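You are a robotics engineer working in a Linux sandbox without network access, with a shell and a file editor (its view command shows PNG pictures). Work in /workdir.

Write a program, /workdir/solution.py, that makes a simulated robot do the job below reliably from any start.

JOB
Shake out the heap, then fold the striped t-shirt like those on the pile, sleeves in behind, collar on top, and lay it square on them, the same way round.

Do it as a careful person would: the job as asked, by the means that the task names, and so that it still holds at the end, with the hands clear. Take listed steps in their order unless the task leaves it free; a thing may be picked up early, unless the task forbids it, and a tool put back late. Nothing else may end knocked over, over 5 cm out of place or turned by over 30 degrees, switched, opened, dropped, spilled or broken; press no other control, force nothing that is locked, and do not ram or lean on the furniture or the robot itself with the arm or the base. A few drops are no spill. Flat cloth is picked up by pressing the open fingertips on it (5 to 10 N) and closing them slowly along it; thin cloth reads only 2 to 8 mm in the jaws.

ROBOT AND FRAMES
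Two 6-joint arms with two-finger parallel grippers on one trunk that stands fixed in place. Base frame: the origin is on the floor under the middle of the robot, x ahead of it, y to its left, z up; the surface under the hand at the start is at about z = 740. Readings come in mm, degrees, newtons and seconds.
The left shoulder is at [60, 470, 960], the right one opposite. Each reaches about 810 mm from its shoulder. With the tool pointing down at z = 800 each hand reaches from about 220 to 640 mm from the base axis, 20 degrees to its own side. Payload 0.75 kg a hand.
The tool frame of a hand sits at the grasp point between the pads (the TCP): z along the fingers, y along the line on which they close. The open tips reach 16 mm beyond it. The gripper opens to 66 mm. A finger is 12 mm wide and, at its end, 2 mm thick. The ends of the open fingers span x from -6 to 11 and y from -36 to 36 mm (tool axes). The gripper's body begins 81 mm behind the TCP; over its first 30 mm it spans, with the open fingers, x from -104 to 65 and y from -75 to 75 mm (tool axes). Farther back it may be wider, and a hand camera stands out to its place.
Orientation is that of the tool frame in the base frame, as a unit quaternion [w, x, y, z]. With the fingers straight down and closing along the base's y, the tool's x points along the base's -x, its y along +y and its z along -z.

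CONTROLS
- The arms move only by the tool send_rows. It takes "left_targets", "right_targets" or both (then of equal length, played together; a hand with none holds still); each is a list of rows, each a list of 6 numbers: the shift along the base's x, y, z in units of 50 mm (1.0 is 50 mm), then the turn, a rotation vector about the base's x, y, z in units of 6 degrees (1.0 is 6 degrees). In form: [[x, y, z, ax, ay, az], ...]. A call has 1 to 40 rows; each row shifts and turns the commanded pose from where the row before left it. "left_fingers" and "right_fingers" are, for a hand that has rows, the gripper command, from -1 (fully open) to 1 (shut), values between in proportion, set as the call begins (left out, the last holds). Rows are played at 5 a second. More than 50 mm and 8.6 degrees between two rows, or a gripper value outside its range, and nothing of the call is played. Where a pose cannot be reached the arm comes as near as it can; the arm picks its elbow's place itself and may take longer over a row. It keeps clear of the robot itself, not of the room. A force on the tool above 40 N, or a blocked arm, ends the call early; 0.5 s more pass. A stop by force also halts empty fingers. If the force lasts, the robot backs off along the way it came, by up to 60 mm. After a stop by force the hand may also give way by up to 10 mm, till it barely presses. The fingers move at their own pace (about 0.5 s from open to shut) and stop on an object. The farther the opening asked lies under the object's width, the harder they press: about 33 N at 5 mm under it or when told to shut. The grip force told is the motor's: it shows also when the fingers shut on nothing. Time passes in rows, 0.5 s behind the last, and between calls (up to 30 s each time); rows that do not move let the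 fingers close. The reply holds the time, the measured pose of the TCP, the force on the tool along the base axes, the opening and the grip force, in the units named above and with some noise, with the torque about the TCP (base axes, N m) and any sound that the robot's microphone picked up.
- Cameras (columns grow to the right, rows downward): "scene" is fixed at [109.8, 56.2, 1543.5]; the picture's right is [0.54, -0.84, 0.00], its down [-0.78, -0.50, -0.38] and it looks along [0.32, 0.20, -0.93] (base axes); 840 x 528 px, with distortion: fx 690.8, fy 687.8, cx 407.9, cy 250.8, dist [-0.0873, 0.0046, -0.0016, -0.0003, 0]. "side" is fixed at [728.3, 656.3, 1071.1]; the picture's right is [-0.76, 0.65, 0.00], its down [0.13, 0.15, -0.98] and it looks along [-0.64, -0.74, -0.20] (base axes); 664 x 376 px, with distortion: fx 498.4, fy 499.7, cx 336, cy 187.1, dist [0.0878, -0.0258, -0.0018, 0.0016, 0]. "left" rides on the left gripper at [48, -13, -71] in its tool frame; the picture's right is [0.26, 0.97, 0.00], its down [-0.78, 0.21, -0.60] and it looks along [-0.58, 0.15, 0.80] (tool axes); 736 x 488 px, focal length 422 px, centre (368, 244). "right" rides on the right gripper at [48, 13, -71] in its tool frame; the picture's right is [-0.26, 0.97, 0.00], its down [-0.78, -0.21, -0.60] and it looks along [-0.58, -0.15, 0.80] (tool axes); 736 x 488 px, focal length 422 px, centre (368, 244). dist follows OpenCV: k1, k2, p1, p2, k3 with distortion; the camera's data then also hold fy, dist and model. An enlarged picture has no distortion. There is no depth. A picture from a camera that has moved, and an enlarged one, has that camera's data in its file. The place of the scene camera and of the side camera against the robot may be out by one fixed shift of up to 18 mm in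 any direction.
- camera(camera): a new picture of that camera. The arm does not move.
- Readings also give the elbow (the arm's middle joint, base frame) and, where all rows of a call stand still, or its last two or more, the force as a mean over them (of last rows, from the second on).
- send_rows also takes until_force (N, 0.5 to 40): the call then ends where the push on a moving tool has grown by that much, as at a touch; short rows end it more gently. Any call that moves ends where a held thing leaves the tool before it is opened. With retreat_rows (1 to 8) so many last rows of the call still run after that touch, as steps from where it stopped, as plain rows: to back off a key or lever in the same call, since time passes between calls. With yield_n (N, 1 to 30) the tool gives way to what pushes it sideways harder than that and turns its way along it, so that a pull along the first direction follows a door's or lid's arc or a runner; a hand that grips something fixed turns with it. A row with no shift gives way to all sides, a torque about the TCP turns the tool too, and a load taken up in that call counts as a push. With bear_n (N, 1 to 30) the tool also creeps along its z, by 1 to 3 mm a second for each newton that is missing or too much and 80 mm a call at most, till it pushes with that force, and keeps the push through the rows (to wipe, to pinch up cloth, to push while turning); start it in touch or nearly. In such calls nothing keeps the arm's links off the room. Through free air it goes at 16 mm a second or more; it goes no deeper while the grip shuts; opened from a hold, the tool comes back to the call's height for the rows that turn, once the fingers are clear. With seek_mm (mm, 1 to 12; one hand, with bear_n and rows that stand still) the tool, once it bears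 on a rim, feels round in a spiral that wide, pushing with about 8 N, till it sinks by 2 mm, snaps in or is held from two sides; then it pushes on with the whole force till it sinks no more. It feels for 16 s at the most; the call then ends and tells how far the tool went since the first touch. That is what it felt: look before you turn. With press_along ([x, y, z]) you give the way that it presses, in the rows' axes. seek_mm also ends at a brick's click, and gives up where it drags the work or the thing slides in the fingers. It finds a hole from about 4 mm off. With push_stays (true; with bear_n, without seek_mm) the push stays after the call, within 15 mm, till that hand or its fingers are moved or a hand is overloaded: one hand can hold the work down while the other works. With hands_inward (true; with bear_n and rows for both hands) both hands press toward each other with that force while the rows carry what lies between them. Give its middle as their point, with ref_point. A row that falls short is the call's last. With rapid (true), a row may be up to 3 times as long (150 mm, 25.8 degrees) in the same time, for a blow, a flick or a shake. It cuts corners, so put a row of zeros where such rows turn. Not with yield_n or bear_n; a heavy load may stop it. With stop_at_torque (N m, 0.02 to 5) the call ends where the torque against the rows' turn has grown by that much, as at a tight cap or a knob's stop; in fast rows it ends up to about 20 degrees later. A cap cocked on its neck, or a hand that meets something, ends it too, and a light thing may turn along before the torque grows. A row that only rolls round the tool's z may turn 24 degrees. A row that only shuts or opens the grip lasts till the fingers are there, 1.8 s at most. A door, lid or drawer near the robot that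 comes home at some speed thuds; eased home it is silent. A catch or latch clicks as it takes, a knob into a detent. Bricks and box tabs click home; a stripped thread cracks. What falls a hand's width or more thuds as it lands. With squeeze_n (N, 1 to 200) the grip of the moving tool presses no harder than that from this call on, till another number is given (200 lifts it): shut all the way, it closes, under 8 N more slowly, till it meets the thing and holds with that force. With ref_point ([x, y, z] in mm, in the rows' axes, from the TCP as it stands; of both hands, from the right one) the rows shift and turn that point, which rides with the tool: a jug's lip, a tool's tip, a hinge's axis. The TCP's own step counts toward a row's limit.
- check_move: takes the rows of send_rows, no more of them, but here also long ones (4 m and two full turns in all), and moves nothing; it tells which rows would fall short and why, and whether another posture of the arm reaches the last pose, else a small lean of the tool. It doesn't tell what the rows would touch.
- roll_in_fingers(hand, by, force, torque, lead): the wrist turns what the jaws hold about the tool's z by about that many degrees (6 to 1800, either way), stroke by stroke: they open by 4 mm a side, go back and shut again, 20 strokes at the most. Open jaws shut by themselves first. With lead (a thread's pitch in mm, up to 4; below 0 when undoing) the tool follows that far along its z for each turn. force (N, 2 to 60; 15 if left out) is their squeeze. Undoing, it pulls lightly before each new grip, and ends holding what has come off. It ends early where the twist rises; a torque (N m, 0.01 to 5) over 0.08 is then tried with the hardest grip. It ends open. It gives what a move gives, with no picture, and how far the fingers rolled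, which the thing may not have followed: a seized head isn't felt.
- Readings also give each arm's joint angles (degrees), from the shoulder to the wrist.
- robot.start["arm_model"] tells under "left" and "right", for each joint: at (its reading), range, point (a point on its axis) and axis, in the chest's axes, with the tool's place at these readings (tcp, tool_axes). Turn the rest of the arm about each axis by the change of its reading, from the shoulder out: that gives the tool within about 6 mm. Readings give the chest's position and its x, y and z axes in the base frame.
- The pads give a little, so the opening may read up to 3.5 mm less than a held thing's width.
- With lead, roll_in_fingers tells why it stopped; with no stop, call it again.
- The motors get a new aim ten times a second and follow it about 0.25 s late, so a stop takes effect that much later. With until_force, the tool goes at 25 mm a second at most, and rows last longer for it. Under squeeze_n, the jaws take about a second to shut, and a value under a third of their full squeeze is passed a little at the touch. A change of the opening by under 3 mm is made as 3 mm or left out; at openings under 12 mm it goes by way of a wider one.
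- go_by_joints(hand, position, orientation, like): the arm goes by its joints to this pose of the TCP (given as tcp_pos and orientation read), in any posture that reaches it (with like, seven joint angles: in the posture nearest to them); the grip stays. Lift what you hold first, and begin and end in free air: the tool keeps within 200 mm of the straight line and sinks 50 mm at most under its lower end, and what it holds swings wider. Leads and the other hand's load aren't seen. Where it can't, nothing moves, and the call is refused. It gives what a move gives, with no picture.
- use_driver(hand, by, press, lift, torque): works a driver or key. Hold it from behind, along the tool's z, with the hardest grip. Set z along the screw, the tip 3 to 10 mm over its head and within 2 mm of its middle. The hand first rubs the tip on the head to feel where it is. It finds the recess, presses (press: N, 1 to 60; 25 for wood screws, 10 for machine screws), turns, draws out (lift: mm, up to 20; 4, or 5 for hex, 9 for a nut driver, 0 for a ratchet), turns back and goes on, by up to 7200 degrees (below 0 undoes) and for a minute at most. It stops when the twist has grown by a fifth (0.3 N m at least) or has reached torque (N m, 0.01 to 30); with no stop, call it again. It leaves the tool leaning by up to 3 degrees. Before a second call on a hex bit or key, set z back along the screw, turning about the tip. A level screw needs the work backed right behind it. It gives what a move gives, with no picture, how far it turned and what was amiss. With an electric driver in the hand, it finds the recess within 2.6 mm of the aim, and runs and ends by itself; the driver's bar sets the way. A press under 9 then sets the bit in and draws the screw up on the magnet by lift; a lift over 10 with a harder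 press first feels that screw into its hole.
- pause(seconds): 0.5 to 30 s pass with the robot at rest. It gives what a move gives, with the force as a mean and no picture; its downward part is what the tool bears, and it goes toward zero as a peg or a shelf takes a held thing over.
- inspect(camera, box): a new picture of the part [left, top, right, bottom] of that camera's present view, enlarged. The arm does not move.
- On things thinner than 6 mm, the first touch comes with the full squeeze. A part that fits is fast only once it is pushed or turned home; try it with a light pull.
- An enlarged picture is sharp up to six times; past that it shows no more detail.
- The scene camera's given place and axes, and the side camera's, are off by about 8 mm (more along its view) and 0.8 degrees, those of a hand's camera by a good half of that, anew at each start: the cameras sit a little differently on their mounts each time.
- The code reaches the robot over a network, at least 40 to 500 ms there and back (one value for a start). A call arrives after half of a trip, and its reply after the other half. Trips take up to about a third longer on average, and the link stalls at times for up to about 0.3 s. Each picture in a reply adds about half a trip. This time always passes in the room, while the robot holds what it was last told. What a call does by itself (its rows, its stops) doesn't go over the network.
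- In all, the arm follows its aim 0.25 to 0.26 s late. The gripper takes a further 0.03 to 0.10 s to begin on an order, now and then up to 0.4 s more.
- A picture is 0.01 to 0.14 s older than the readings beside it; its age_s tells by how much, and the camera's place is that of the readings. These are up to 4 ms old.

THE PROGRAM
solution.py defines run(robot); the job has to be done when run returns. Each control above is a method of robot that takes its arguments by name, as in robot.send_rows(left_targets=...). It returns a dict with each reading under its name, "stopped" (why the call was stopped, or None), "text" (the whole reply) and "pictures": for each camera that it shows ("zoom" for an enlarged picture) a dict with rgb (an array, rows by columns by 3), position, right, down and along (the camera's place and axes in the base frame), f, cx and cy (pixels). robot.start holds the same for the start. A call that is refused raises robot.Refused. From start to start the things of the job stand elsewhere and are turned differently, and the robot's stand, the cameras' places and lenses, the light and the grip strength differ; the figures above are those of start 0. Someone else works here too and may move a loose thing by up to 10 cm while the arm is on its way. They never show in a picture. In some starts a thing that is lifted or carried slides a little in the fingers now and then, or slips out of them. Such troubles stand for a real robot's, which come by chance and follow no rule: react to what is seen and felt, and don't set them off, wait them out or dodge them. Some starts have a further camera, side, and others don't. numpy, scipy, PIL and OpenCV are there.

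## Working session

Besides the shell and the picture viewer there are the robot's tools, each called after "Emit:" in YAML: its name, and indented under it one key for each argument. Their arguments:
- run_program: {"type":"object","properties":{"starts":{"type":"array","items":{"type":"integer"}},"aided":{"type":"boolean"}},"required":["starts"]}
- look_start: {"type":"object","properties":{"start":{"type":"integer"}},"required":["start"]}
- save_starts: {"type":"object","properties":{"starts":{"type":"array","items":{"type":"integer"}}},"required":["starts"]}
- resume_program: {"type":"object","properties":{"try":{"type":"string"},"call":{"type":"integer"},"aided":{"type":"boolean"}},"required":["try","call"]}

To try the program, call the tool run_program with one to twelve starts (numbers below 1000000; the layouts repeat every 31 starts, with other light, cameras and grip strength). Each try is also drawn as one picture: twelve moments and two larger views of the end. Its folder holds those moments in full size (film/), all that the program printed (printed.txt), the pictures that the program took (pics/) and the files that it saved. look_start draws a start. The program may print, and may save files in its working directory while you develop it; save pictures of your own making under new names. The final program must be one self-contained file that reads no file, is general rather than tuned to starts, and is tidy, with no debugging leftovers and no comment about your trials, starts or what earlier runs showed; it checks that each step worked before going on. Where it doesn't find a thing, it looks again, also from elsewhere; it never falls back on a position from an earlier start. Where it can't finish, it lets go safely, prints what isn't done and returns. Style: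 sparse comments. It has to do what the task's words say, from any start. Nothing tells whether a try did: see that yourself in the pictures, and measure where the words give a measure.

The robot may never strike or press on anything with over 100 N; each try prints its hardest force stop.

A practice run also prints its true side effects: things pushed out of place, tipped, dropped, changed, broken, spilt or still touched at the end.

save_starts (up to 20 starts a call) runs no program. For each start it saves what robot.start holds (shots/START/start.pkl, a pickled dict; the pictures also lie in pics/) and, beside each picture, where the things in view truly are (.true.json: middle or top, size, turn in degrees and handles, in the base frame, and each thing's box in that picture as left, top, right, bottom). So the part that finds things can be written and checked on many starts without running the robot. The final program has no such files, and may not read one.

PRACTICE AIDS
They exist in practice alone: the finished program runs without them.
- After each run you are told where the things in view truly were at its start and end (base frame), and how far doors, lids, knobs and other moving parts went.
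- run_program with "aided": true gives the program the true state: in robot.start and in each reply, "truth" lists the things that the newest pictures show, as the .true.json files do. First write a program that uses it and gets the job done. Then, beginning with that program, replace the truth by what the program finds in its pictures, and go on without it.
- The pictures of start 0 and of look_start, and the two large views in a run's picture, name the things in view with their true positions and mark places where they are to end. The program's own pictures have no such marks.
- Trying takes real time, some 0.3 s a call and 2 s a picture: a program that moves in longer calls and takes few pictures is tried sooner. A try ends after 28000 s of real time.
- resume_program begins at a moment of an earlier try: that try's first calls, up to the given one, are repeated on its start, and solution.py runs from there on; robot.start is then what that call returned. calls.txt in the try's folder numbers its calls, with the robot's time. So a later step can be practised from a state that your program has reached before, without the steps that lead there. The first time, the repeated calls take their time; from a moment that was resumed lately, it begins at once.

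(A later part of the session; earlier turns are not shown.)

Emit:
run_program:
  starts: [5,6,8,9,10,13,17,20,21,22,27,28]
  aided: true

```text
start 5: the program ran to its end; ended at 128 s after 63 calls; force stops 0; side effects: none; picture: runs/008_start5/film.png
truly, at the start (base frame, mm): striped t-shirt middle [445.0, -12.0, 772.0], its own corners (two of the hem, then the upper outer ends) [[366.0, -1.0, 741.0], [439.0, -8.0, 741.0], [474.0, -119.0, 741.0], [406.0, 74.0, 741.0]], the middle of its top edge [522.0, -51.0, 745.0], 20% lying open; folded red t-shirt middle [372.0, 438.0, 801.0], turned -95.0 degrees; yo-yo middle [240.0, -320.0, 755.0], turned 90.0 degrees; folded grey t-shirt middle [375.0, 429.0, 780.0], turned -94.0 degrees; folded yellow t-shirt middle [375.0, 438.0, 759.0], turned -96.0 degrees; t-shirt board middle [375.0, 437.0, 744.0], turned -95.0 degrees; green shorts middle [423.0, -419.0, 768.0], its own corners (two of the hem, then the upper outer ends) [[377.0, -402.0, 741.0], [404.0, -511.0, 741.0], [454.0, -472.0, 743.0], [471.0, -435.0, 741.0]], the middle of its top edge [543.0, -430.0, 756.0], 25% lying open
truly, at the end (base frame, mm): striped t-shirt middle [372.0, 439.0, 825.0], its own corners (two of the hem, then the upper outer ends) [[492.0, 501.0, 807.0], [470.0, 343.0, 793.0], [337.0, 387.0, 820.0], [465.0, 547.0, 761.0]], the middle of its top edge [432.0, 443.0, 822.0], 29% lying open; green shorts middle [423.0, -419.0, 768.0], its own corners (two of the hem, then the upper outer ends) [[377.0, -402.0, 741.0], [404.0, -511.0, 741.0], [454.0, -472.0, 743.0], [471.0, -435.0, 741.0]], the middle of its top edge [543.0, -430.0, 756.0], 25% lying open; yo-yo middle [240.0, -320.0, 755.0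], turned 90.0 degrees

start 6: the program ran to its end; ended at 128 s after 61 calls; force stops 1, the hardest at 40 N; side effects: none; picture: runs/008_start6/film.png
truly, at the start (base frame, mm): striped t-shirt middle [483.0, -6.0, 772.0], its own corners (two of the hem, then the upper outer ends) [[404.0, -3.0, 741.0], [477.0, -2.0, 741.0], [522.0, -109.0, 741.0], [436.0, 76.0, 741.0]], the middle of its top edge [564.0, -37.0, 745.0], 21% lying open; folded red t-shirt middle [387.0, 466.0, 801.0], turned -73.0 degrees; folded grey t-shirt middle [393.0, 464.0, 780.0], turned -72.0 degrees; folded yellow t-shirt middle [390.0, 467.0, 759.0], turned -74.0 degrees; t-shirt board middle [391.0, 466.0, 744.0], turned -73.0 degrees; green shorts middle [423.0, -419.0, 768.0], its own corners (two of the hem, then the upper outer ends) [[377.0, -402.0, 741.0], [404.0, -511.0, 741.0], [454.0, -472.0, 743.0], [471.0, -435.0, 741.0]], the middle of its top edge [543.0, -430.0, 756.0], 25% lying open; whistle middle [213.0, -441.0, 749.0], turned -98.0 degrees
truly, at the end (base frame, mm): striped t-shirt middle [410.0, -4.0, 751.0], its own corners (two of the hem, then the upper outer ends) [[593.0, 151.0, 743.0], [621.0, -45.0, 758.0], [314.0, -41.0, 760.0], [322.0, 4.0, 752.0]], the middle of its top edge [213.0, -5.0, 742.0], 47% lying open; green shorts middle [423.0, -419.0, 768.0], its own corners (two of the hem, then the upper outer ends) [[377.0, -402.0, 741.0], [404.0, -511.0, 741.0], [454.0, -472.0, 743.0], [471.0, -435.0, 741.0]], the middle of its top edge [543.0, -430.0, 756.0], 25% lying open; yo-yo middle [240.0, -320.0, 755.0], turned 90.0 degrees; whistle middle [213.0, -441.0, 749.0], turned -98.0 degrees

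start 8: the program ran to its end; ended at 158 s after 70 calls; force stops 0; side effects: none; picture: runs/008_start8/film.png
truly, at the start (base frame, mm): striped t-shirt middle [454.0, 79.0, 772.0], its own corners (two of the hem, then the upper outer ends) [[376.0, 64.0, 741.0], [447.0, 81.0, 741.0], [515.0, -13.0, 741.0], [390.0, 148.0, 741.0]], the middle of its top edge [540.0, 66.0, 745.0], 20% lying open; folded red t-shirt middle [320.0, 440.0, 801.0], turned -88.0 degrees; folded grey t-shirt middle [327.0, 438.0, 780.0], turned -87.0 degrees; yo-yo middle [240.0, -320.0, 755.0], turned 90.0 degrees; folded yellow t-shirt middle [323.0, 440.0, 759.0], turned -89.0 degrees; t-shirt board middle [323.0, 439.0, 744.0], turned -88.0 degrees; green shorts middle [423.0, -419.0, 768.0], its own corners (two of the hem, then the upper outer ends) [[377.0, -402.0, 741.0], [404.0, -511.0, 741.0], [454.0, -472.0, 743.0], [471.0, -435.0, 741.0]], the middle of its top edge [543.0, -430.0, 756.0], 25% lying open; whistle middle [213.0, -441.0, 749.0], turned -98.0 degrees
truly, at the end (base frame, mm): striped t-shirt middle [321.0, 449.0, 831.0], its own corners (two of the hem, then the upper outer ends) [[359.0, 482.0, 815.0], [323.0, 388.0, 853.0], [274.0, 423.0, 828.0], [452.0, 500.0, 761.0]], the middle of its top edge [430.0, 399.0, 814.0], 26% lying open; green shorts middle [423.0, -419.0, 768.0], its own corners (two of the hem, then the upper outer ends) [[377.0, -402.0, 741.0], [404.0, -511.0, 741.0], [454.0, -472.0, 743.0], [471.0, -435.0, 741.0]], the middle of its top edge [543.0, -430.0, 756.0], 25% lying open; yo-yo middle [240.0, -320.0, 755.0], turned 90.0 degrees; whistle middle [213.0, -441.0, 749.0], turned -98.0 degrees; folded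 red t-shirt middle [320.0, 440.0, 801.0], turned -88.0 degrees

start 9: the program ran to its end; ended at 159 s after 70 calls; force stops 0; side effects: none; picture: runs/008_start9/film.png
truly, at the start (base frame, mm): striped t-shirt middle [412.0, 65.0, 772.0], its own corners (two of the hem, then the upper outer ends) [[333.0, 72.0, 741.0], [406.0, 70.0, 741.0], [447.0, -40.0, 741.0], [369.0, 149.0, 741.0]], the middle of its top edge [492.0, 30.0, 745.0], 20% lying open; yo-yo middle [240.0, -320.0, 755.0], turned 90.0 degrees; green shorts middle [423.0, -419.0, 768.0], its own corners (two of the hem, then the upper outer ends) [[378.0, -402.0, 741.0], [404.0, -511.0, 741.0], [454.0, -472.0, 743.0], [471.0, -435.0, 741.0]], the middle of its top edge [543.0, -429.0, 756.0], 25% lying open; folded red t-shirt middle [342.0, 409.0, 801.0], turned -99.0 degrees; folded grey t-shirt middle [345.0, 398.0, 780.0], turned -98.0 degrees; folded yellow t-shirt middle [345.0, 409.0, 759.0], turned -100.0 degrees; whistle middle [213.0, -441.0, 749.0], turned -98.0 degrees; t-shirt board middle [346.0, 408.0, 744.0], turned -99.0 degrees
truly, at the end (base frame, mm): striped t-shirt middle [367.0, 402.0, 826.0], its own corners (two of the hem, then the upper outer ends) [[296.0, 471.0, 819.0], [300.0, 388.0, 813.0], [445.0, 320.0, 760.0], [396.0, 430.0, 841.0]], the middle of its top edge [483.0, 429.0, 783.0], 32% lying open; green shorts middle [423.0, -419.0, 768.0], its own corners (two of the hem, then the upper outer ends) [[378.0, -402.0, 741.0], [404.0, -511.0, 741.0], [454.0, -472.0, 743.0], [471.0, -435.0, 741.0]], the middle of its top edge [543.0, -429.0, 756.0], 25% lying open; yo-yo middle [240.0, -320.0, 755.0], turned 90.0 degrees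; whistle middle [213.0, -441.0, 749.0], turned -98.0 degrees; folded red t-shirt middle [342.0, 409.0, 801.0], turned -99.0 degrees

start 10: the program ran to its end; ended at 126 s after 68 calls; force stops 0; side effects: none; picture: runs/008_start10/film.png
truly, at the start (base frame, mm): striped t-shirt middle [376.0, 78.0, 772.0], its own corners (two of the hem, then the upper outer ends) [[297.0, 77.0, 741.0], [370.0, 82.0, 741.0], [422.0, -22.0, 741.0], [324.0, 157.0, 741.0]], the middle of its top edge [459.0, 52.0, 745.0], 20% lying open; folded red t-shirt middle [379.0, 439.0, 801.0], turned -78.0 degrees; folded grey t-shirt middle [386.0, 441.0, 780.0], turned -78.0 degrees; folded yellow t-shirt middle [382.0, 440.0, 759.0], turned -79.0 degrees; t-shirt board middle [383.0, 439.0, 744.0], turned -78.0 degrees; yo-yo middle [240.0, -320.0, 755.0], turned 90.0 degrees; green shorts middle [423.0, -419.0, 768.0], its own corners (two of the hem, then the upper outer ends) [[377.0, -402.0, 741.0], [404.0, -511.0, 741.0], [454.0, -472.0, 743.0], [471.0, -435.0, 741.0]], the middle of its top edge [543.0, -430.0, 756.0], 25% lying open
truly, at the end (base frame, mm): striped t-shirt middle [361.0, 407.0, 789.0], its own corners (two of the hem, then the upper outer ends) [[521.0, 463.0, 754.0], [468.0, 329.0, 760.0], [336.0, 375.0, 767.0], [315.0, 400.0, 821.0]], the middle of its top edge [226.0, 387.0, 746.0], 33% lying open; green shorts middle [423.0, -419.0, 768.0], its own corners (two of the hem, then the upper outer ends) [[377.0, -402.0, 741.0], [404.0, -511.0, 741.0], [454.0, -472.0, 743.0], [471.0, -435.0, 741.0]], the middle of its top edge [543.0, -430.0, 756.0], 25% lying open; yo-yo middle [240.0, -320.0, 755.0], turned 90.0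 degrees; whistle middle [213.0, -441.0, 749.0], turned -98.0 degrees

start 13: the program ran to its end; ended at 173 s after 70 calls; force stops 0; side effects: none; picture: runs/008_start13/film.png
truly, at the start (base frame, mm): striped t-shirt middle [441.0, 90.0, 772.0], its own corners (two of the hem, then the upper outer ends) [[362.0, 100.0, 741.0], [435.0, 95.0, 741.0], [471.0, -16.0, 741.0], [401.0, 176.0, 741.0]], the middle of its top edge [519.0, 52.0, 745.0], 21% lying open; folded red t-shirt middle [357.0, 420.0, 801.0], turned -79.0 degrees; folded grey t-shirt middle [364.0, 421.0, 780.0], turned -78.0 degrees; folded yellow t-shirt middle [360.0, 420.0, 759.0], turned -79.0 degrees; t-shirt board middle [361.0, 419.0, 744.0], turned -79.0 degrees; yo-yo middle [240.0, -320.0, 755.0], turned 90.0 degrees; green shorts middle [423.0, -419.0, 768.0], its own corners (two of the hem, then the upper outer ends) [[378.0, -402.0, 741.0], [404.0, -511.0, 741.0], [454.0, -472.0, 743.0], [471.0, -435.0, 741.0]], the middle of its top edge [543.0, -429.0, 756.0], 25% lying open; whistle middle [213.0, -441.0, 749.0], turned -98.0 degrees
truly, at the end (base frame, mm): striped t-shirt middle [396.0, -9.0, 750.0], its own corners (two of the hem, then the upper outer ends) [[605.0, 86.0, 746.0], [604.0, -113.0, 759.0], [317.0, -45.0, 749.0], [332.0, 16.0, 752.0]], the middle of its top edge [203.0, -11.0, 742.0], 51% lying open; green shorts middle [423.0, -419.0, 768.0], its own corners (two of the hem, then the upper outer ends) [[378.0, -402.0, 741.0], [404.0, -511.0, 741.0], [454.0, -472.0, 743.0], [471.0, -435.0, 741.0]], the middle of its top edge [543.0, -429.0, 756.0], 25% lying open; yo-yo middle [240.0, -320.0, 755.0], turned 90.0 degrees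; whistle middle [213.0, -441.0, 749.0], turned -98.0 degrees

start 17: the program ran to its end; ended at 115 s after 56 calls; force stops 0; side effects: none; picture: runs/008_start17/film.png
truly, at the start (base frame, mm): striped t-shirt middle [416.0, -12.0, 772.0], its own corners (two of the hem, then the upper outer ends) [[337.0, -6.0, 741.0], [410.0, -8.0, 741.0], [452.0, -117.0, 741.0], [373.0, 72.0, 741.0]], the middle of its top edge [496.0, -46.0, 745.0], 21% lying open; yo-yo middle [240.0, -320.0, 755.0], turned 90.0 degrees; green shorts middle [423.0, -419.0, 768.0], its own corners (two of the hem, then the upper outer ends) [[377.0, -402.0, 741.0], [404.0, -511.0, 741.0], [454.0, -472.0, 743.0], [471.0, -435.0, 741.0]], the middle of its top edge [543.0, -430.0, 756.0], 25% lying open; whistle middle [213.0, -441.0, 749.0], turned -98.0 degrees
truly, at the end (base frame, mm): striped t-shirt middle [427.0, 431.0, 817.0], its own corners (two of the hem, then the upper outer ends) [[301.0, 474.0, 861.0], [332.0, 352.0, 834.0], [516.0, 483.0, 771.0], [444.0, 398.0, 829.0]], the middle of its top edge [506.0, 370.0, 742.0], 26% lying open; green shorts middle [423.0, -419.0, 768.0], its own corners (two of the hem, then the upper outer ends) [[377.0, -402.0, 741.0], [404.0, -511.0, 741.0], [454.0, -472.0, 743.0], [471.0, -435.0, 741.0]], the middle of its top edge [543.0, -430.0, 756.0], 25% lying open; yo-yo middle [240.0, -320.0, 755.0], turned 90.0 degrees; whistle middle [213.0, -441.0, 749.0], turned -98.0 degrees

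start 20: the program ran to its end; ended at 126 s after 56 calls; force stops 0; side effects: none; picture: runs/008_start20/film.png
truly, at the start (base frame, mm): striped t-shirt middle [371.0, 9.0, 772.0], its own corners (two of the hem, then the upper outer ends) [[292.0, 14.0, 741.0], [365.0, 13.0, 741.0], [408.0, -95.0, 741.0], [326.0, 92.0, 741.0]], the middle of its top edge [452.0, -24.0, 745.0], 20% lying open; yo-yo middle [240.0, -320.0, 755.0], turned 90.0 degrees; folded red t-shirt middle [396.0, 425.0, 801.0], turned -99.0 degrees; green shorts middle [423.0, -419.0, 768.0], its own corners (two of the hem, then the upper outer ends) [[377.0, -402.0, 741.0], [404.0, -511.0, 741.0], [454.0, -472.0, 743.0], [471.0, -435.0, 741.0]], the middle of its top edge [543.0, -430.0, 756.0], 25% lying open; folded grey t-shirt middle [399.0, 414.0, 780.0], turned -99.0 degrees; folded yellow t-shirt middle [399.0, 425.0, 759.0], turned -100.0 degrees; whistle middle [213.0, -441.0, 749.0], turned -98.0 degrees; t-shirt board middle [399.0, 424.0, 744.0], turned -99.0 degrees
truly, at the end (base frame, mm): striped t-shirt middle [399.0, 4.0, 752.0], its own corners (two of the hem, then the upper outer ends) [[616.0, 55.0, 762.0], [613.0, -59.0, 749.0], [297.0, -25.0, 761.0], [275.0, 77.0, 746.0]], the middle of its top edge [203.0, -2.0, 742.0], 34% lying open; green shorts middle [423.0, -419.0, 768.0], its own corners (two of the hem, then the upper outer ends) [[377.0, -402.0, 741.0], [404.0, -511.0, 741.0], [454.0, -472.0, 743.0], [471.0, -435.0, 741.0]], the middle of its top edge [543.0, -430.0, 756.0], 25% lying open; yo-yo middle [240.0, -320.0, 755.0], turned 90.0 degrees; whistle middle [213.0, -441.0, 749.0], turned -98.0 degrees

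start 21: the program ran to its end; ended at 118 s after 54 calls; force stops 0; side effects: none; picture: runs/008_start21/film.png
truly, at the start (base frame, mm): striped t-shirt middle [421.0, -4.0, 772.0], its own corners (two of the hem, then the upper outer ends) [[343.0, -18.0, 741.0], [414.0, -2.0, 741.0], [481.0, -97.0, 741.0], [358.0, 66.0, 741.0]], the middle of its top edge [507.0, -17.0, 745.0], 21% lying open; yo-yo middle [240.0, -320.0, 755.0], turned 90.0 degrees; folded red t-shirt middle [380.0, 468.0, 801.0], turned -120.0 degrees; folded grey t-shirt middle [379.0, 466.0, 780.0], turned -120.0 degrees; green shorts middle [423.0, -419.0, 768.0], its own corners (two of the hem, then the upper outer ends) [[377.0, -402.0, 741.0], [404.0, -511.0, 741.0], [454.0, -472.0, 743.0], [471.0, -435.0, 741.0]], the middle of its top edge [543.0, -430.0, 756.0], 25% lying open; folded yellow t-shirt middle [382.0, 467.0, 759.0], turned -121.0 degrees; t-shirt board middle [382.0, 465.0, 744.0], turned -120.0 degrees; whistle middle [213.0, -441.0, 749.0], turned -98.0 degrees
truly, at the end (base frame, mm): striped t-shirt middle [369.0, 401.0, 806.0], its own corners (two of the hem, then the upper outer ends) [[324.0, 392.0, 766.0], [311.0, 242.0, 750.0], [347.0, 261.0, 761.0], [408.0, 453.0, 833.0]], the middle of its top edge [406.0, 408.0, 813.0], 28% lying open; green shorts middle [423.0, -419.0, 768.0], its own corners (two of the hem, then the upper outer ends) [[377.0, -402.0, 741.0], [404.0, -511.0, 741.0], [454.0, -472.0, 743.0], [471.0, -435.0, 741.0]], the middle of its top edge [543.0, -430.0, 756.0], 25% lying open; yo-yo middle [240.0, -320.0, 755.0], turned 90.0 degrees; whistle middle [213.0, -441.0, 749.0], turned -98.0 degrees

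start 22: the program ran to its end; ended at 133 s after 56 calls; force stops 0; side effects: none; picture: runs/008_start22/film.png
truly, at the start (base frame, mm): striped t-shirt middle [437.0, 51.0, 772.0], its own corners (two of the hem, then the upper outer ends) [[361.0, 74.0, 741.0], [432.0, 56.0, 741.0], [449.0, -59.0, 741.0], [412.0, 142.0, 741.0]], the middle of its top edge [508.0, 0.0, 745.0], 21% lying open; yo-yo middle [240.0, -320.0, 755.0], turned 90.0 degrees; folded red t-shirt middle [334.0, 426.0, 801.0], turned -64.0 degrees; folded grey t-shirt middle [339.0, 419.0, 780.0], turned -63.0 degrees; folded yellow t-shirt middle [336.0, 427.0, 759.0], turned -65.0 degrees; green shorts middle [423.0, -419.0, 768.0], its own corners (two of the hem, then the upper outer ends) [[377.0, -402.0, 741.0], [404.0, -511.0, 741.0], [454.0, -472.0, 743.0], [471.0, -435.0, 741.0]], the middle of its top edge [543.0, -430.0, 756.0], 25% lying open; t-shirt board middle [337.0, 427.0, 744.0], turned -64.0 degrees; whistle middle [213.0, -441.0, 749.0], turned -98.0 degrees
truly, at the end (base frame, mm): striped t-shirt middle [350.0, 429.0, 827.0], its own corners (two of the hem, then the upper outer ends) [[348.0, 474.0, 839.0], [368.0, 431.0, 813.0], [459.0, 464.0, 768.0], [410.0, 441.0, 822.0]], the middle of its top edge [416.0, 476.0, 824.0], 25% lying open; green shorts middle [423.0, -419.0, 768.0], its own corners (two of the hem, then the upper outer ends) [[377.0, -402.0, 741.0], [404.0, -511.0, 741.0], [454.0, -472.0, 743.0], [471.0, -435.0, 741.0]], the middle of its top edge [543.0, -430.0, 756.0], 25% lying open; yo-yo middle [240.0, -320.0, 755.0], turned 90.0 degrees; whistle middle [213.0, -441.0, 749.0], turned -98.0 degrees

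start 27: the program ran to its end; ended at 130 s after 56 calls; force stops 0; side effects: none; picture: runs/008_start27/film.png
truly, at the start (base frame, mm): striped t-shirt middle [453.0, 12.0, 772.0], its own corners (two of the hem, then the upper outer ends) [[374.0, 21.0, 741.0], [447.0, 16.0, 741.0], [484.0, -94.0, 741.0], [412.0, 97.0, 741.0]], the middle of its top edge [531.0, -25.0, 745.0], 20% lying open; yo-yo middle [240.0, -320.0, 755.0], turned 90.0 degrees; folded red t-shirt middle [395.0, 439.0, 801.0], turned -65.0 degrees; folded grey t-shirt middle [400.0, 432.0, 780.0], turned -65.0 degrees; green shorts middle [423.0, -419.0, 768.0], its own corners (two of the hem, then the upper outer ends) [[377.0, -402.0, 741.0], [404.0, -511.0, 741.0], [454.0, -472.0, 743.0], [471.0, -435.0, 741.0]], the middle of its top edge [543.0, -430.0, 756.0], 25% lying open; folded yellow t-shirt middle [397.0, 440.0, 759.0], turned -66.0 degrees; t-shirt board middle [398.0, 440.0, 744.0], turned -66.0 degrees; whistle middle [213.0, -441.0, 749.0], turned -98.0 degrees
truly, at the end (base frame, mm): striped t-shirt middle [390.0, 464.0, 823.0], its own corners (two of the hem, then the upper outer ends) [[488.0, 529.0, 814.0], [479.0, 459.0, 813.0], [455.0, 470.0, 830.0], [363.0, 581.0, 751.0]], the middle of its top edge [462.0, 495.0, 837.0], 27% lying open; green shorts middle [423.0, -419.0, 768.0], its own corners (two of the hem, then the upper outer ends) [[377.0, -402.0, 741.0], [404.0, -511.0, 741.0], [454.0, -472.0, 743.0], [471.0, -435.0, 741.0]], the middle of its top edge [543.0, -430.0, 756.0], 25% lying open; yo-yo middle [240.0, -320.0, 755.0], turned 90.0 degrees; whistle middle [213.0, -441.0, 749.0], turned -98.0 degrees

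start 28: the program ran to its end; ended at 112 s after 48 calls; force stops 0; side effects: none; picture: runs/008_start28/film.png
truly, at the start (base frame, mm): striped t-shirt middle [456.0, -15.0, 772.0], its own corners (two of the hem, then the upper outer ends) [[377.0, -16.0, 741.0], [450.0, -11.0, 741.0], [501.0, -115.0, 741.0], [405.0, 65.0, 741.0]], the middle of its top edge [539.0, -41.0, 745.0], 21% lying open; yo-yo middle [240.0, -320.0, 755.0], turned 90.0 degrees; folded red t-shirt middle [333.0, 418.0, 801.0], turned -61.0 degrees; green shorts middle [423.0, -419.0, 768.0], its own corners (two of the hem, then the upper outer ends) [[378.0, -402.0, 741.0], [404.0, -511.0, 741.0], [454.0, -472.0, 743.0], [471.0, -435.0, 741.0]], the middle of its top edge [543.0, -429.0, 756.0], 25% lying open; folded grey t-shirt middle [338.0, 412.0, 780.0], turned -60.0 degrees; folded yellow t-shirt middle [335.0, 419.0, 759.0], turned -62.0 degrees; whistle middle [213.0, -441.0, 749.0], turned -98.0 degrees; t-shirt board middle [336.0, 419.0, 744.0], turned -61.0 degrees
truly, at the end (base frame, mm): striped t-shirt middle [342.0, 446.0, 825.0], its own corners (two of the hem, then the upper outer ends) [[379.0, 545.0, 813.0], [384.0, 398.0, 813.0], [441.0, 467.0, 795.0], [338.0, 549.0, 748.0]], the middle of its top edge [408.0, 482.0, 832.0], 27% lying open; green shorts middle [423.0, -419.0, 768.0], its own corners (two of the hem, then the upper outer ends) [[378.0, -402.0, 741.0], [404.0, -511.0, 741.0], [454.0, -472.0, 743.0], [471.0, -435.0, 741.0]], the middle of its top edge [543.0, -429.0, 756.0], 25% lying open; yo-yo middle [240.0, -320.0, 755.0], turned 90.0 degrees; whistle middle [213.0, -441.0, 749.0], turned -98.0 degrees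; folded red t-shirt middle [329.0, 417.0, 801.0], turned -61.0 degrees
```

```bash
cd /workdir; sed -i 's/for d in sorted(glob.glob(f.runs\/{run}\*.)):/for d in ([f"runs\/{run}_start{s}" for s in os.environ["S"].split(",")] if "S" in os.environ else sorted(glob.glob(f"runs\/{run}*"))):/' dev/show.py; S=5,6,8,9,10,13 python3 dev/show.py 008 250 scene "slice(1,-1)"; cp view/m.jpg view/a.jpg; S=17,20,21,22,27,28 python3 dev/show.py 008 250 scene "slice(1,-1)"
```

```text
(no output)
```

View /workdir/view/a.jpg

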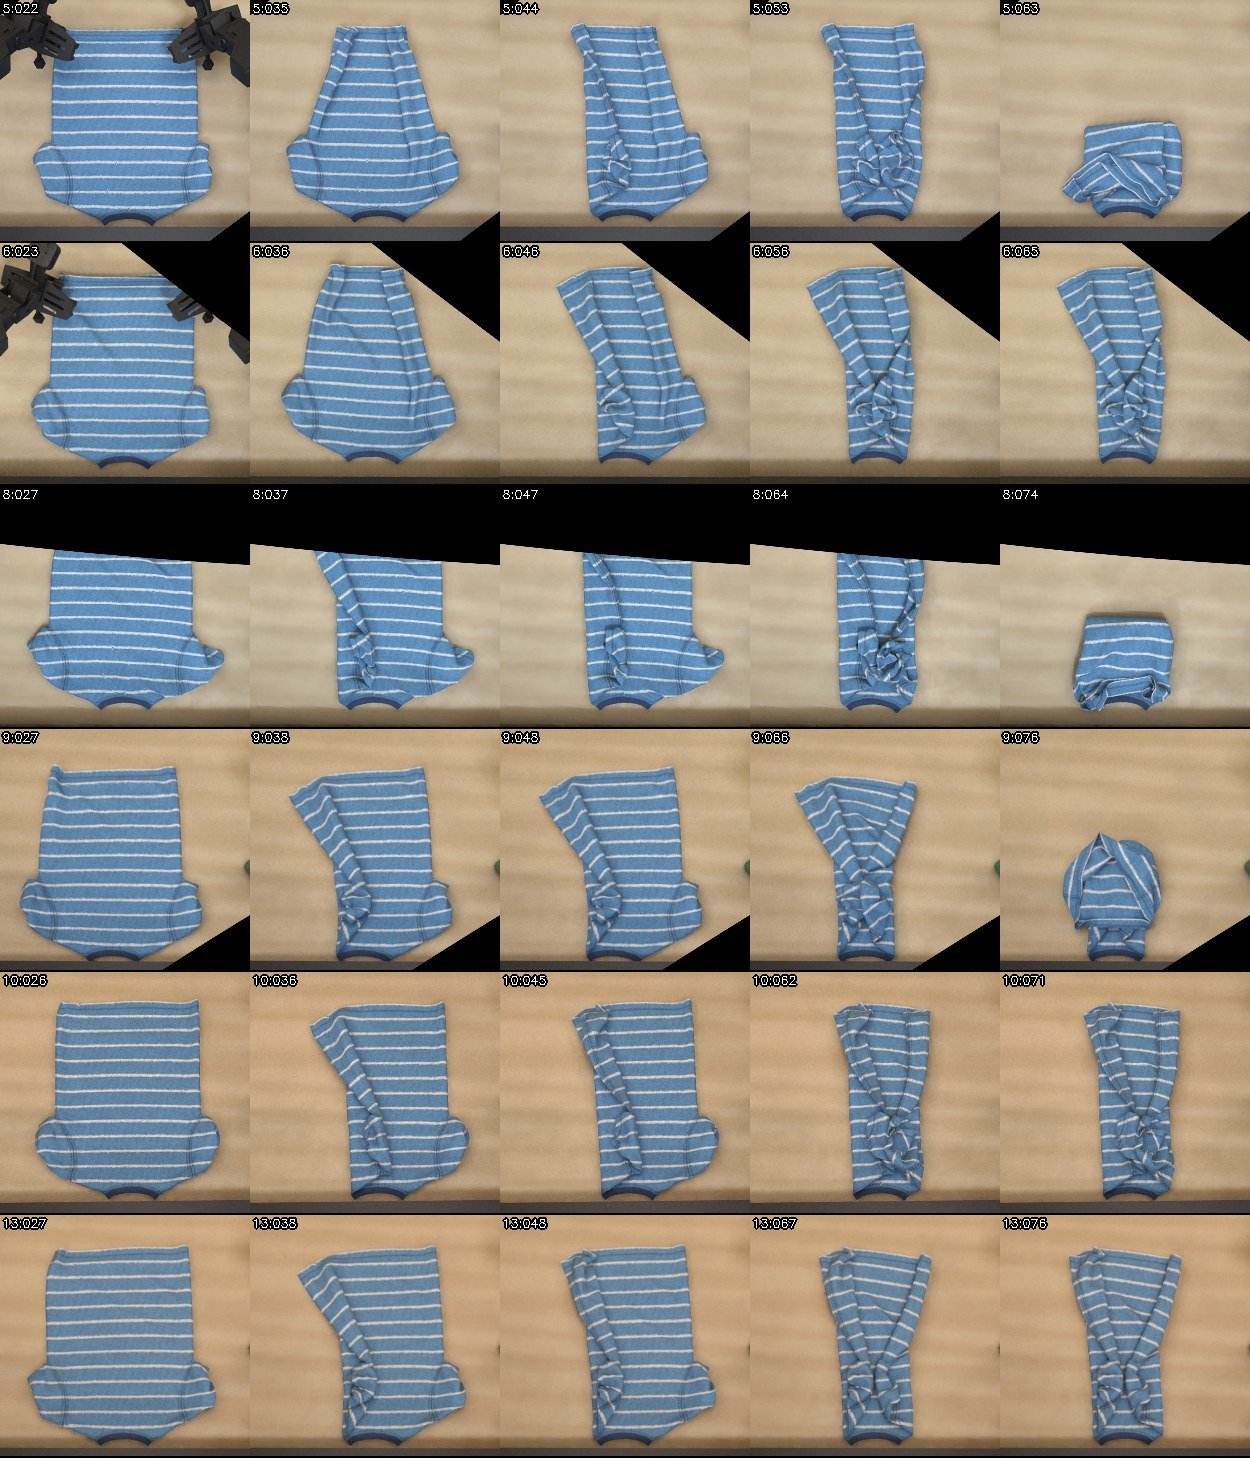

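View /workdir/view/m.jpg

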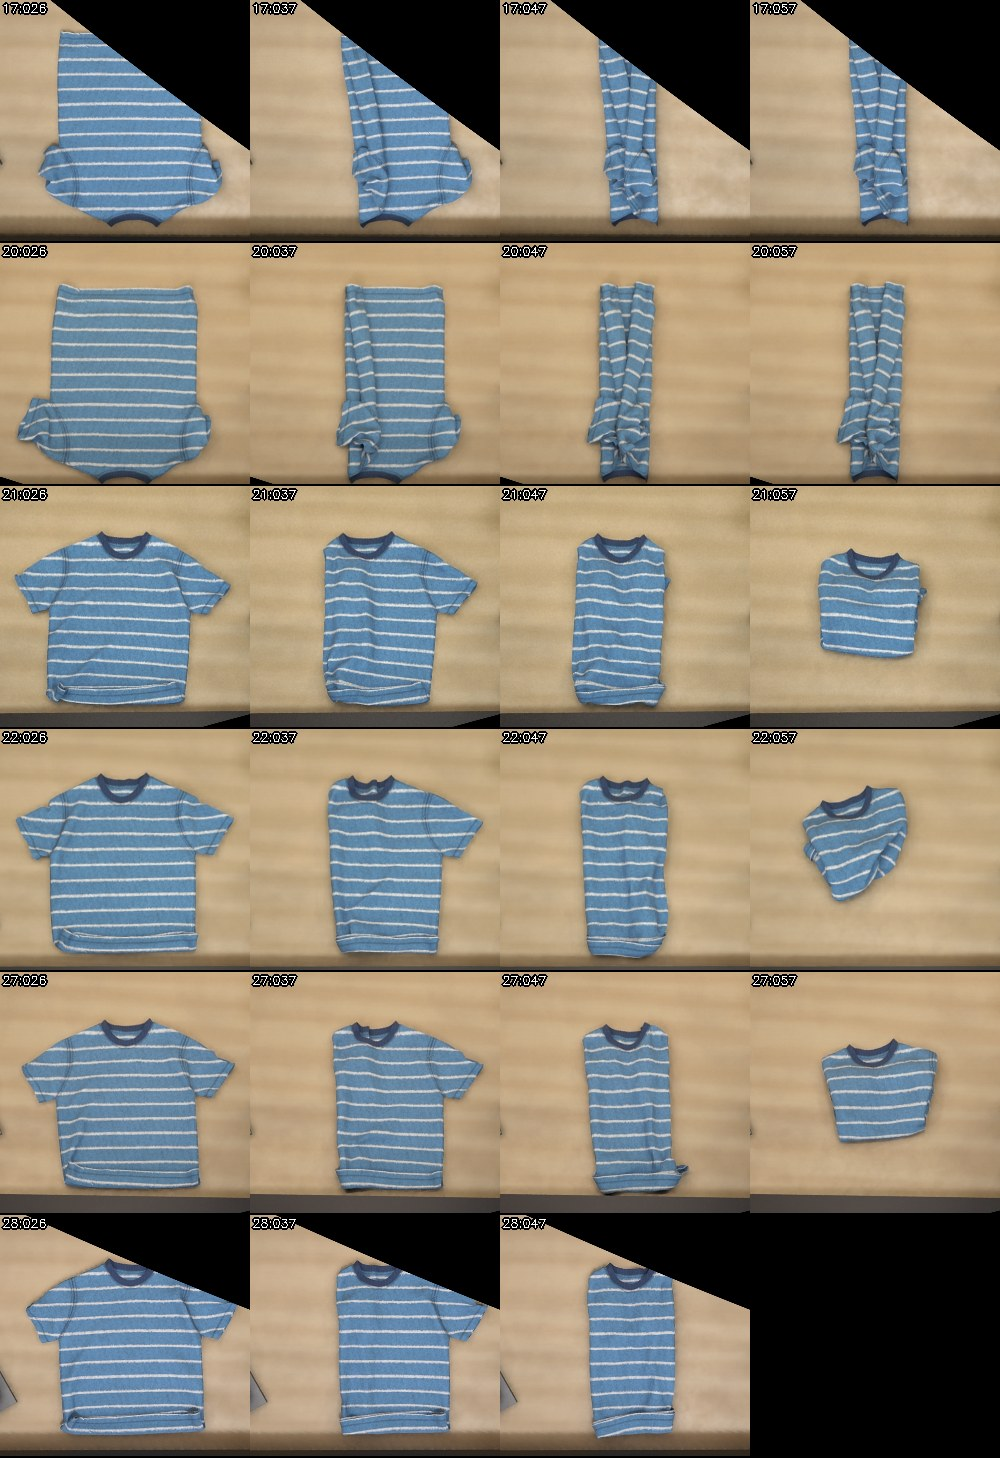

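```bash
cd /workdir; S=8,21,22,27,28 YR="(680,140)" python3 dev/show.py 008 330 scene,side "slice(-4,None)"; for s in 21 22 27 28; do echo == $s; grep -v "^    hem" runs/008_start$s/log.txt | cut -c1-200 | tail -n +12; done
```

```text
== 21
laid t=42.1 real=562 l:[235. 136. 768.] e[-0. -0.  6.] F[-4.  7.  2.] w4.2 g10 r:[ 234. -135.  772.] e[-1.  1. 10.] F[-4. -6.  2.] w3.8 g10
second t=46.6 real=590 l:[ 396.  327. 1052.] e[-4. -3.  2.] F[-10.   4.  -6.] w35.0 g0 r:[ 398. -325. 1055.] e[-2.  5.  5.] F[-12.  -5.  -7.] w34.9 g0
frame [252.  11. 741.] [100.  -5.   0.] 331.9883281080827
press t=52.3 real=616 l:[544.  89. 743.] e[-0.  0. 10.] F[ 2. -2. 11.] w32.2 g0 r:[280. 105. 746.] e[ 0.  1. 13.] F[ -6. -23.  11.] w34.6 g0
shut t=54.8 real=648 l:[544.  90. 742.] e[0. 0. 9.] F[ 7. -6. 10.] w3.0 g33 r:[281. 106. 746.] e[ 1.  2. 13.] F[ 2. 12. 11.] w2.1 g33
under t=59.0 real=703 l:[536.  89. 744.] e[ -8.  -0. -11.] F[ 18. -12.  -1.] w3.0 g34 r:[280. 101. 761.] e[-0. -2.  6.] F[1. 4. 4.] w1.9 g32
side t=64.4 real=737 l:[ 402.  327. 1044.] e[ 2. -3. -6.] F[11. -5.  2.] w22.1 g0 r:[ 398. -327. 1043.] e[-2.  3. -7.] F[ 0.  1. -8.] w22.1 g0
press t=69.2 real=749 l:[269. -74. 741.] e[-1.  2.  8.] F[-6. 18. 10.] w34.1 g0 r:[533. -92. 745.] e[-1. -1. 12.] F[-7. -7.  9.] w33.9 g0
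shut t=74.9 real=844 l:[270. -76. 740.] e[-0.  1.  7.] F[  5. -12.  10.] w5.1 g6 r:[534. -89. 744.] e[-0.  2. 11.] F[13. 12. 10.] w5.4 g4
under t=79.1 real=920 l:[268. -71. 758.] e[-2.  5.  3.] F[-2.  4.  4.] w4.6 g4 r:[526. -87. 749.] e[-8.  3. -6.] F[18. 13. -1.] w2.9 g33
side t=84.5 real=951 l:[ 400.  328. 1039.] e[ -0.  -2. -11.] F[ 1. -2. -7.] w21.6 g0 r:[ 404. -325. 1046.] e[ 4.  5. -4.] F[15.  7.  4.] w21.9 g0
press t=89.4 real=971 l:[365.  77. 743.] e[-1.  2. 10.] F[-8.  8. 14.] w35.4 g0 r:[358. -64. 750.] e[-1.  1. 17.] F[-10. -12.  18.] w35.8 g0
shut t=91.3 real=1006 l:[367.  75. 743.] e[ 1. -0. 10.] F[-6.  7. 11.] w2.2 g32 r:[360. -62. 751.] e[ 2.  3. 18.] F[-1. -2. 16.] w5.0 g21
crossed t=95.7 real=1110 l:[332.  85. 746.] e[ -4.   6. -11.] F[  8. -10.  -8.] w2.2 g33 r:[327. -69. 754.] e[-1. -4. -3.] F[ 9. 10. -4.] w5.0 g21
bundle t=100.9 real=1148 l:[ 398.  330. 1049.] e[-2.  0. -1.] F[-8.  4. -6.] w24.2 g0 r:[ 397. -328. 1050.] e[-3.  2. -0.] F[-6. -2. -7.] w23.8 g0
bundle 318.304865120428 535.766425927156 -65.15397731982286 137.5902588512953
press t=105.0 real=1180 l:[432.  97. 748.] e[-1.  1. 15.] F[-8.  8. 14.] w39.8 g0 r:[ 398. -329. 1052.] e[-2.  1.  2.] F[-5. -2. -5.] w23.8 g0
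shut t=106.2 real=1210 l:[432.  94. 748.] e[-1. -2. 15.] F[-9.  9. 12.] w3.5 g33 r:[ 398. -329. 1052.] e[-2.  1.  2.] F[-5. -2. -4.] w23.8 g0
placed t=111.4 real=1300 l:[415. 534. 837.] e[-5. -4.  4.] F[-11.  -5.   0.] w3.4 g33 r:[ 398. -329. 1053.] e[-2.  1.  3.] F[-2. -1. -3.] w23.8 g0
end t=117.0 real=1337 l:[ 249.  121. 1103.] e[-1.  1.  3.] F[-6. 11. -9.] w24.3 g0 r:[ 305. -397. 1104.] e[5. 3. 4.] F[11.  5.  6.] w23.8 g0
== 22
laid t=47.0 real=586 l:[234. 137. 770.] e[-1.  1.  8.] F[-4.  5.  2.] w4.4 g6 r:[ 234. -137.  770.] e[-1. -1.  8.] F[-4. -5.  2.] w3.1 g30
second t=51.8 real=611 l:[ 397.  330. 1051.] e[-3.  0.  1.] F[-12.   4.  -6.] w35.2 g0 r:[ 396. -330. 1054.] e[-4. -0.  4.] F[-11.  -5.  -6.] w35.2 g0
frame [256. -16. 741.] [100.   4.   0.] 332.29504961705345
press t=57.3 real=634 l:[540.  91. 745.] e[ 0.  1. 12.] F[-5.  3. 12.] w32.6 g1 r:[273.  75. 741.] e[-1. -4.  8.] F[ -4. -12.   9.] w32.3 g1
shut t=63.0 real=693 l:[540.  91. 745.] e[ 0.  1. 12.] F[-2.  1. 10.] w4.0 g12 r:[274.  77. 741.] e[-0. -2.  8.] F[ -5. -13.  10.] w4.2 g5
under t=67.7 real=754 l:[532.  87. 743.] e[ -7.  -3. -10.] F[ 17. -12.  -1.] w4.0 g11 r:[274.  76. 759.] e[ 0. -3.  6.] F[3. 3. 4.] w3.5 g3
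side t=73.0 real=794 l:[ 403.  326. 1043.] e[ 3. -4. -7.] F[11. -7.  3.] w22.0 g0 r:[ 398. -329. 1041.] e[-2.  1. -9.] F[ 1.  1. -7.] w21.6 g0
press t=78.2 real=813 l:[ 283. -101.  750.] e[ 1. -0. 17.] F[-6. 19. 17.] w34.3 g2 r:[544. -93. 743.] e[-2. -3. 10.] F[-12.  -8.  10.] w33.9 g1
shut t=83.9 real=886 l:[ 284. -102.  750.] e[ 2. -1. 17.] F[-1. -1. 14.] w4.2 g4 r:[546. -92. 743.] e[-1. -2. 10.] F[-2. -3.  9.] w2.0 g31
under t=88.7 real=956 l:[282. -96. 756.] e[0. 5. 3.] F[ 1. -4.  5.] w2.0 g31 r:[536. -90. 740.] e[-11.  -0. -13.] F[20. 13. -3.] w2.0 g31
side t=94.5 real=995 l:[ 401.  329. 1042.] e[ 1. -1. -8.] F[ 0. -1. -7.] w22.0 g0 r:[ 401. -326. 1046.] e[ 1.  4. -4.] F[12.  5.  3.] w22.0 g0
press t=99.6 real=1017 l:[365.  59. 748.] e[ 1.  0. 15.] F[-7. 10. 17.] w35.9 g0 r:[366. -83. 743.] e[-3. -2. 10.] F[-5. -8. 13.] w35.4 g0
shut t=101.4 real=1042 l:[366.  56. 748.] e[ 3. -2. 15.] F[-0.  2. 16.] w3.5 g31 r:[370. -84. 742.] e[ 1. -2.  9.] F[-5. -6.  6.] w0.0 g22
crossed t=105.8 real=1118 l:[334.  64. 752.] e[ 1.  5. -5.] F[ 8. -8. -2.] w3.3 g31 r:[334. -91. 747.] e[ -5.  -6. -10.] F[ 7.  8. -7.] w0.0 g22
bundle t=111.3 real=1165 l:[ 398.  329. 1045.] e[-2. -1. -5.] F[-6.  2. -6.] w24.4 g0 r:[ 397. -329. 1053.] e[-3.  1.  3.] F[-11.  -4.  -6.] w24.0 g0
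bundle 326.72217092947005 555.8669628478268 -76.87216535256199 120.91784107619105
press t=116.2 real=1205 l:[345.  35. 751.] e[ 1. -1. 18.] F[-9. 14. 18.] w40.0 g0 r:[ 397. -330. 1054.] e[-3.  0.  4.] F[-7. -2. -3.] w24.0 g0
shut t=117.4 real=1231 l:[346.  35. 750.] e[ 3. -2. 17.] F[-2.  5. 16.] w4.2 g31 r:[ 398. -330. 1054.] e[-2.  0.  4.] F[-7. -2. -3.] w24.0 g0
placed t=126.8 real=1332 l:[246. 381. 840.] e[ 2. -1.  7.] F[2. 0. 5.] w4.0 g31 r:[ 398. -330. 1054.] e[-2.  0.  4.] F[-4. -1. -1.] w24.0 g0
end t=132.2 real=1363 l:[ 248.  122. 1101.] e[-2.  2.  1.] F[-7. 11. -8.] w24.0 g0 r:[ 304. -399. 1103.] e[4. 1. 3.] F[10.  3.  5.] w24.0 g0
== 27
laid t=44.9 real=556 l:[234. 137. 770.] e[-1.  1.  8.] F[-6.  7.  2.] w3.2 g33 r:[ 235. -136.  770.] e[-0. -0.  8.] F[-5. -7.  2.] w3.5 g10
second t=49.2 real=580 l:[ 396.  327. 1053.] e[-4. -3.  3.] F[-12.   6.  -7.] w35.4 g0 r:[ 398. -330. 1056.] e[-2.  0.  6.] F[-12.  -4.  -8.] w35.4 g0
frame [257. -11. 741.] [100.   6.   0.] 321.5618136533006
press t=54.4 real=599 l:[526. 101. 742.] e[-1.  2.  9.] F[-12.  11.  12.] w32.5 g1 r:[275.  83. 742.] e[ 2. -1.  9.] F[-10. -27.   8.] w32.5 g0
shut t=60.0 real=676 l:[528.  99. 742.] e[0. 0. 9.] F[-14.  13.  10.] w4.1 g5 r:[276.  85. 742.] e[2. 0. 9.] F[ 7. 16.  8.] w4.3 g7
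under t=64.3 real=723 l:[520. 100. 741.] e[ -7.   0. -14.] F[ 19. -13.  -4.] w4.1 g6 r:[274.  82. 760.] e[ 1. -2.  5.] F[2. 3. 4.] w4.1 g6
side t=69.2 real=759 l:[ 401.  327. 1042.] e[ 1. -3. -8.] F[10. -4.  1.] w22.0 g0 r:[ 402. -326. 1044.] e[ 2.  4. -6.] F[-1. -0. -8.] w22.0 g0
press t=73.9 real=780 l:[286. -95. 746.] e[ 2.  0. 13.] F[-4. 12. 14.] w34.5 g1 r:[539. -81. 744.] e[ 1. -1. 11.] F[-13. -13.  11.] w34.2 g1
shut t=79.5 real=870 l:[287. -97. 746.] e[ 3. -1. 13.] F[-0.  5. 13.] w3.2 g33 r:[541. -80. 744.] e[ 3.  1. 11.] F[-14. -13.  10.] w4.6 g5
under t=83.7 real=940 l:[283. -93. 758.] e[-1.  2.  3.] F[ 1. -3.  5.] w3.2 g33 r:[531. -78. 741.] e[ -7.   2. -14.] F[21. 14. -3.] w4.3 g4
side t=88.8 real=978 l:[ 399.  330. 1041.] e[-1.  0. -9.] F[-0.  0. -8.] w22.0 g0 r:[ 405. -325. 1046.] e[ 5.  5. -4.] F[13.  5.  4.] w22.3 g0
press t=93.7 real=1002 l:[352.  65. 746.] e[-0.  1. 13.] F[-10.  10.  18.] w35.7 g0 r:[361. -76. 746.] e[ 1. -1. 13.] F[-5. -8. 14.] w36.0 g0
shut t=99.3 real=1087 l:[355.  64. 745.] e[ 2. -1. 12.] F[-4.  5. 13.] w6.1 g4 r:[363. -74. 744.] e[ 2.  1. 11.] F[-5. -6. 10.] w2.3 g7
crossed t=103.6 real=1168 l:[321.  69. 752.] e[-1.  4. -5.] F[  7. -10.  -4.] w3.2 g33 r:[330. -83. 749.] e[-1. -4. -8.] F[ 8. 11. -6.] w2.3 g7
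bundle t=108.9 real=1208 l:[ 397.  328. 1049.] e[-3. -2. -1.] F[-11.   5.  -7.] w24.1 g0 r:[ 399. -327. 1050.] e[-1.  3.  0.] F[-11.  -4.  -7.] w24.4 g0
bundle 324.83297321061593 527.482222074034 -146.61641400875936 66.33113477521583
press t=113.4 real=1225 l:[345. -19. 744.] e[ 1.  1. 11.] F[-3.  7. 11.] w40.0 g0 r:[ 401. -328. 1053.] e[1. 2. 3.] F[-7. -2. -4.] w24.4 g0
shut t=115.4 real=1252 l:[347. -19. 743.] e[ 2.  0. 10.] F[-11.  18.  10.] w4.1 g32 r:[ 401. -328. 1053.] e[1. 2. 3.] F[-6. -2. -3.] w24.4 g0
placed t=124.8 real=1350 l:[306. 398. 837.] e[1. 1. 4.] F[11. -6. -6.] w4.1 g33 r:[ 401. -328. 1053.] e[1. 2. 3.] F[-4. -2. -1.] w24.4 g0
end t=129.5 real=1376 l:[ 249.  125. 1101.] e[-1.  5.  1.] F[ -7.  14. -10.] w24.1 g0 r:[ 307. -397. 1104.] e[7. 3. 4.] F[9. 4. 6.] w24.4 g0
== 28
laid t=42.4 real=578 l:[234. 137. 769.] e[-1.  1.  7.] F[-5.  7.  3.] w3.1 g23 r:[ 235. -135.  770.] e[-0.  1.  8.] F[-6. -9.  2.] w2.9 g23
second t=46.8 real=601 l:[ 395.  329. 1051.] e[-5. -1.  1.] F[-12.   4.  -7.] w35.1 g0 r:[ 399. -327. 1054.] e[-1.  3.  4.] F[-13.  -6.  -8.] w34.7 g0
frame [254.  -6. 741.] [100.   2.   0.] 329.09725006447565
press t=52.3 real=620 l:[537.  96. 745.] e[ 1.  1. 12.] F[-9. 10. 12.] w32.4 g1 r:[273.  89. 741.] e[-1.  0.  8.] F[ 8. 22. 10.] w32.9 g1
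shut t=58.0 real=695 l:[538.  95. 744.] e[ 2. -0. 11.] F[ 4. -2. 12.] w4.1 g8 r:[274.  89. 741.] e[-0.  0.  8.] F[1. 1. 9.] w4.0 g4
under t=62.6 real=751 l:[527.  92. 741.] e[ -9.  -2. -12.] F[ 19. -14.  -2.] w4.1 g7 r:[275.  86. 755.] e[ 1. -3.  2.] F[ 3. 10.  3.] w3.8 g4
side t=68.0 real=784 l:[ 406.  324. 1042.] e[ 6. -6. -8.] F[14. -6.  4.] w22.1 g0 r:[ 400. -327. 1043.] e[ 0.  3. -7.] F[ -0.   0. -10.] w21.8 g0
press t=72.9 real=801 l:[279. -90. 749.] e[ 1.  1. 16.] F[-6. 21. 16.] w34.4 g1 r:[540. -81. 743.] e[-0.  4. 10.] F[10.  9.  9.] w33.7 g0
shut t=78.6 real=880 l:[280. -93. 749.] e[ 2. -2. 16.] F[-1.  8. 15.] w6.7 g4 r:[540. -81. 743.] e[ 0.  4. 10.] F[-10.  -9.   8.] w3.1 g22
under t=83.2 real=962 l:[279. -86. 756.] e[1. 6. 3.] F[0. 4. 6.] w3.6 g22 r:[534. -80. 746.] e[-6.  5. -7.] F[22. 16. -0.] w3.1 g22
side t=89.1 real=1014 l:[ 403.  330. 1040.] e[  3.  -0. -10.] F[ 1. -0. -6.] w21.6 g0 r:[ 404. -323. 1046.] e[ 4.  7. -4.] F[14.  6.  4.] w22.0 g0
press t=93.9 real=1032 l:[363.  -5. 745.] e[ 2. -1. 12.] F[-0.  2. 14.] w39.2 g0 r:[ 403. -326. 1047.] e[ 3.  4. -3.] F[9. 4. 1.] w22.0 g0
shut t=96.0 real=1074 l:[365.  -5. 745.] e[ 3. -2. 12.] F[-8. 14. 12.] w3.6 g23 r:[ 403. -327. 1047.] e[ 3.  3. -3.] F[10.  3.  0.] w22.0 g0
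placed t=105.6 real=1237 l:[252. 368. 840.] e[ 6. -1.  7.] F[1. 0. 6.] w3.4 g23 r:[ 402. -326. 1047.] e[ 2.  4. -3.] F[ 8.  2. -0.] w22.0 g0
end t=111.3 real=1286 l:[ 252.  122. 1102.] e[2. 2. 2.] F[-7. 12. -9.] w23.6 g0 r:[ 305. -396. 1102.] e[5. 4. 2.] F[12.  3.  7.] w22.0 g0
```

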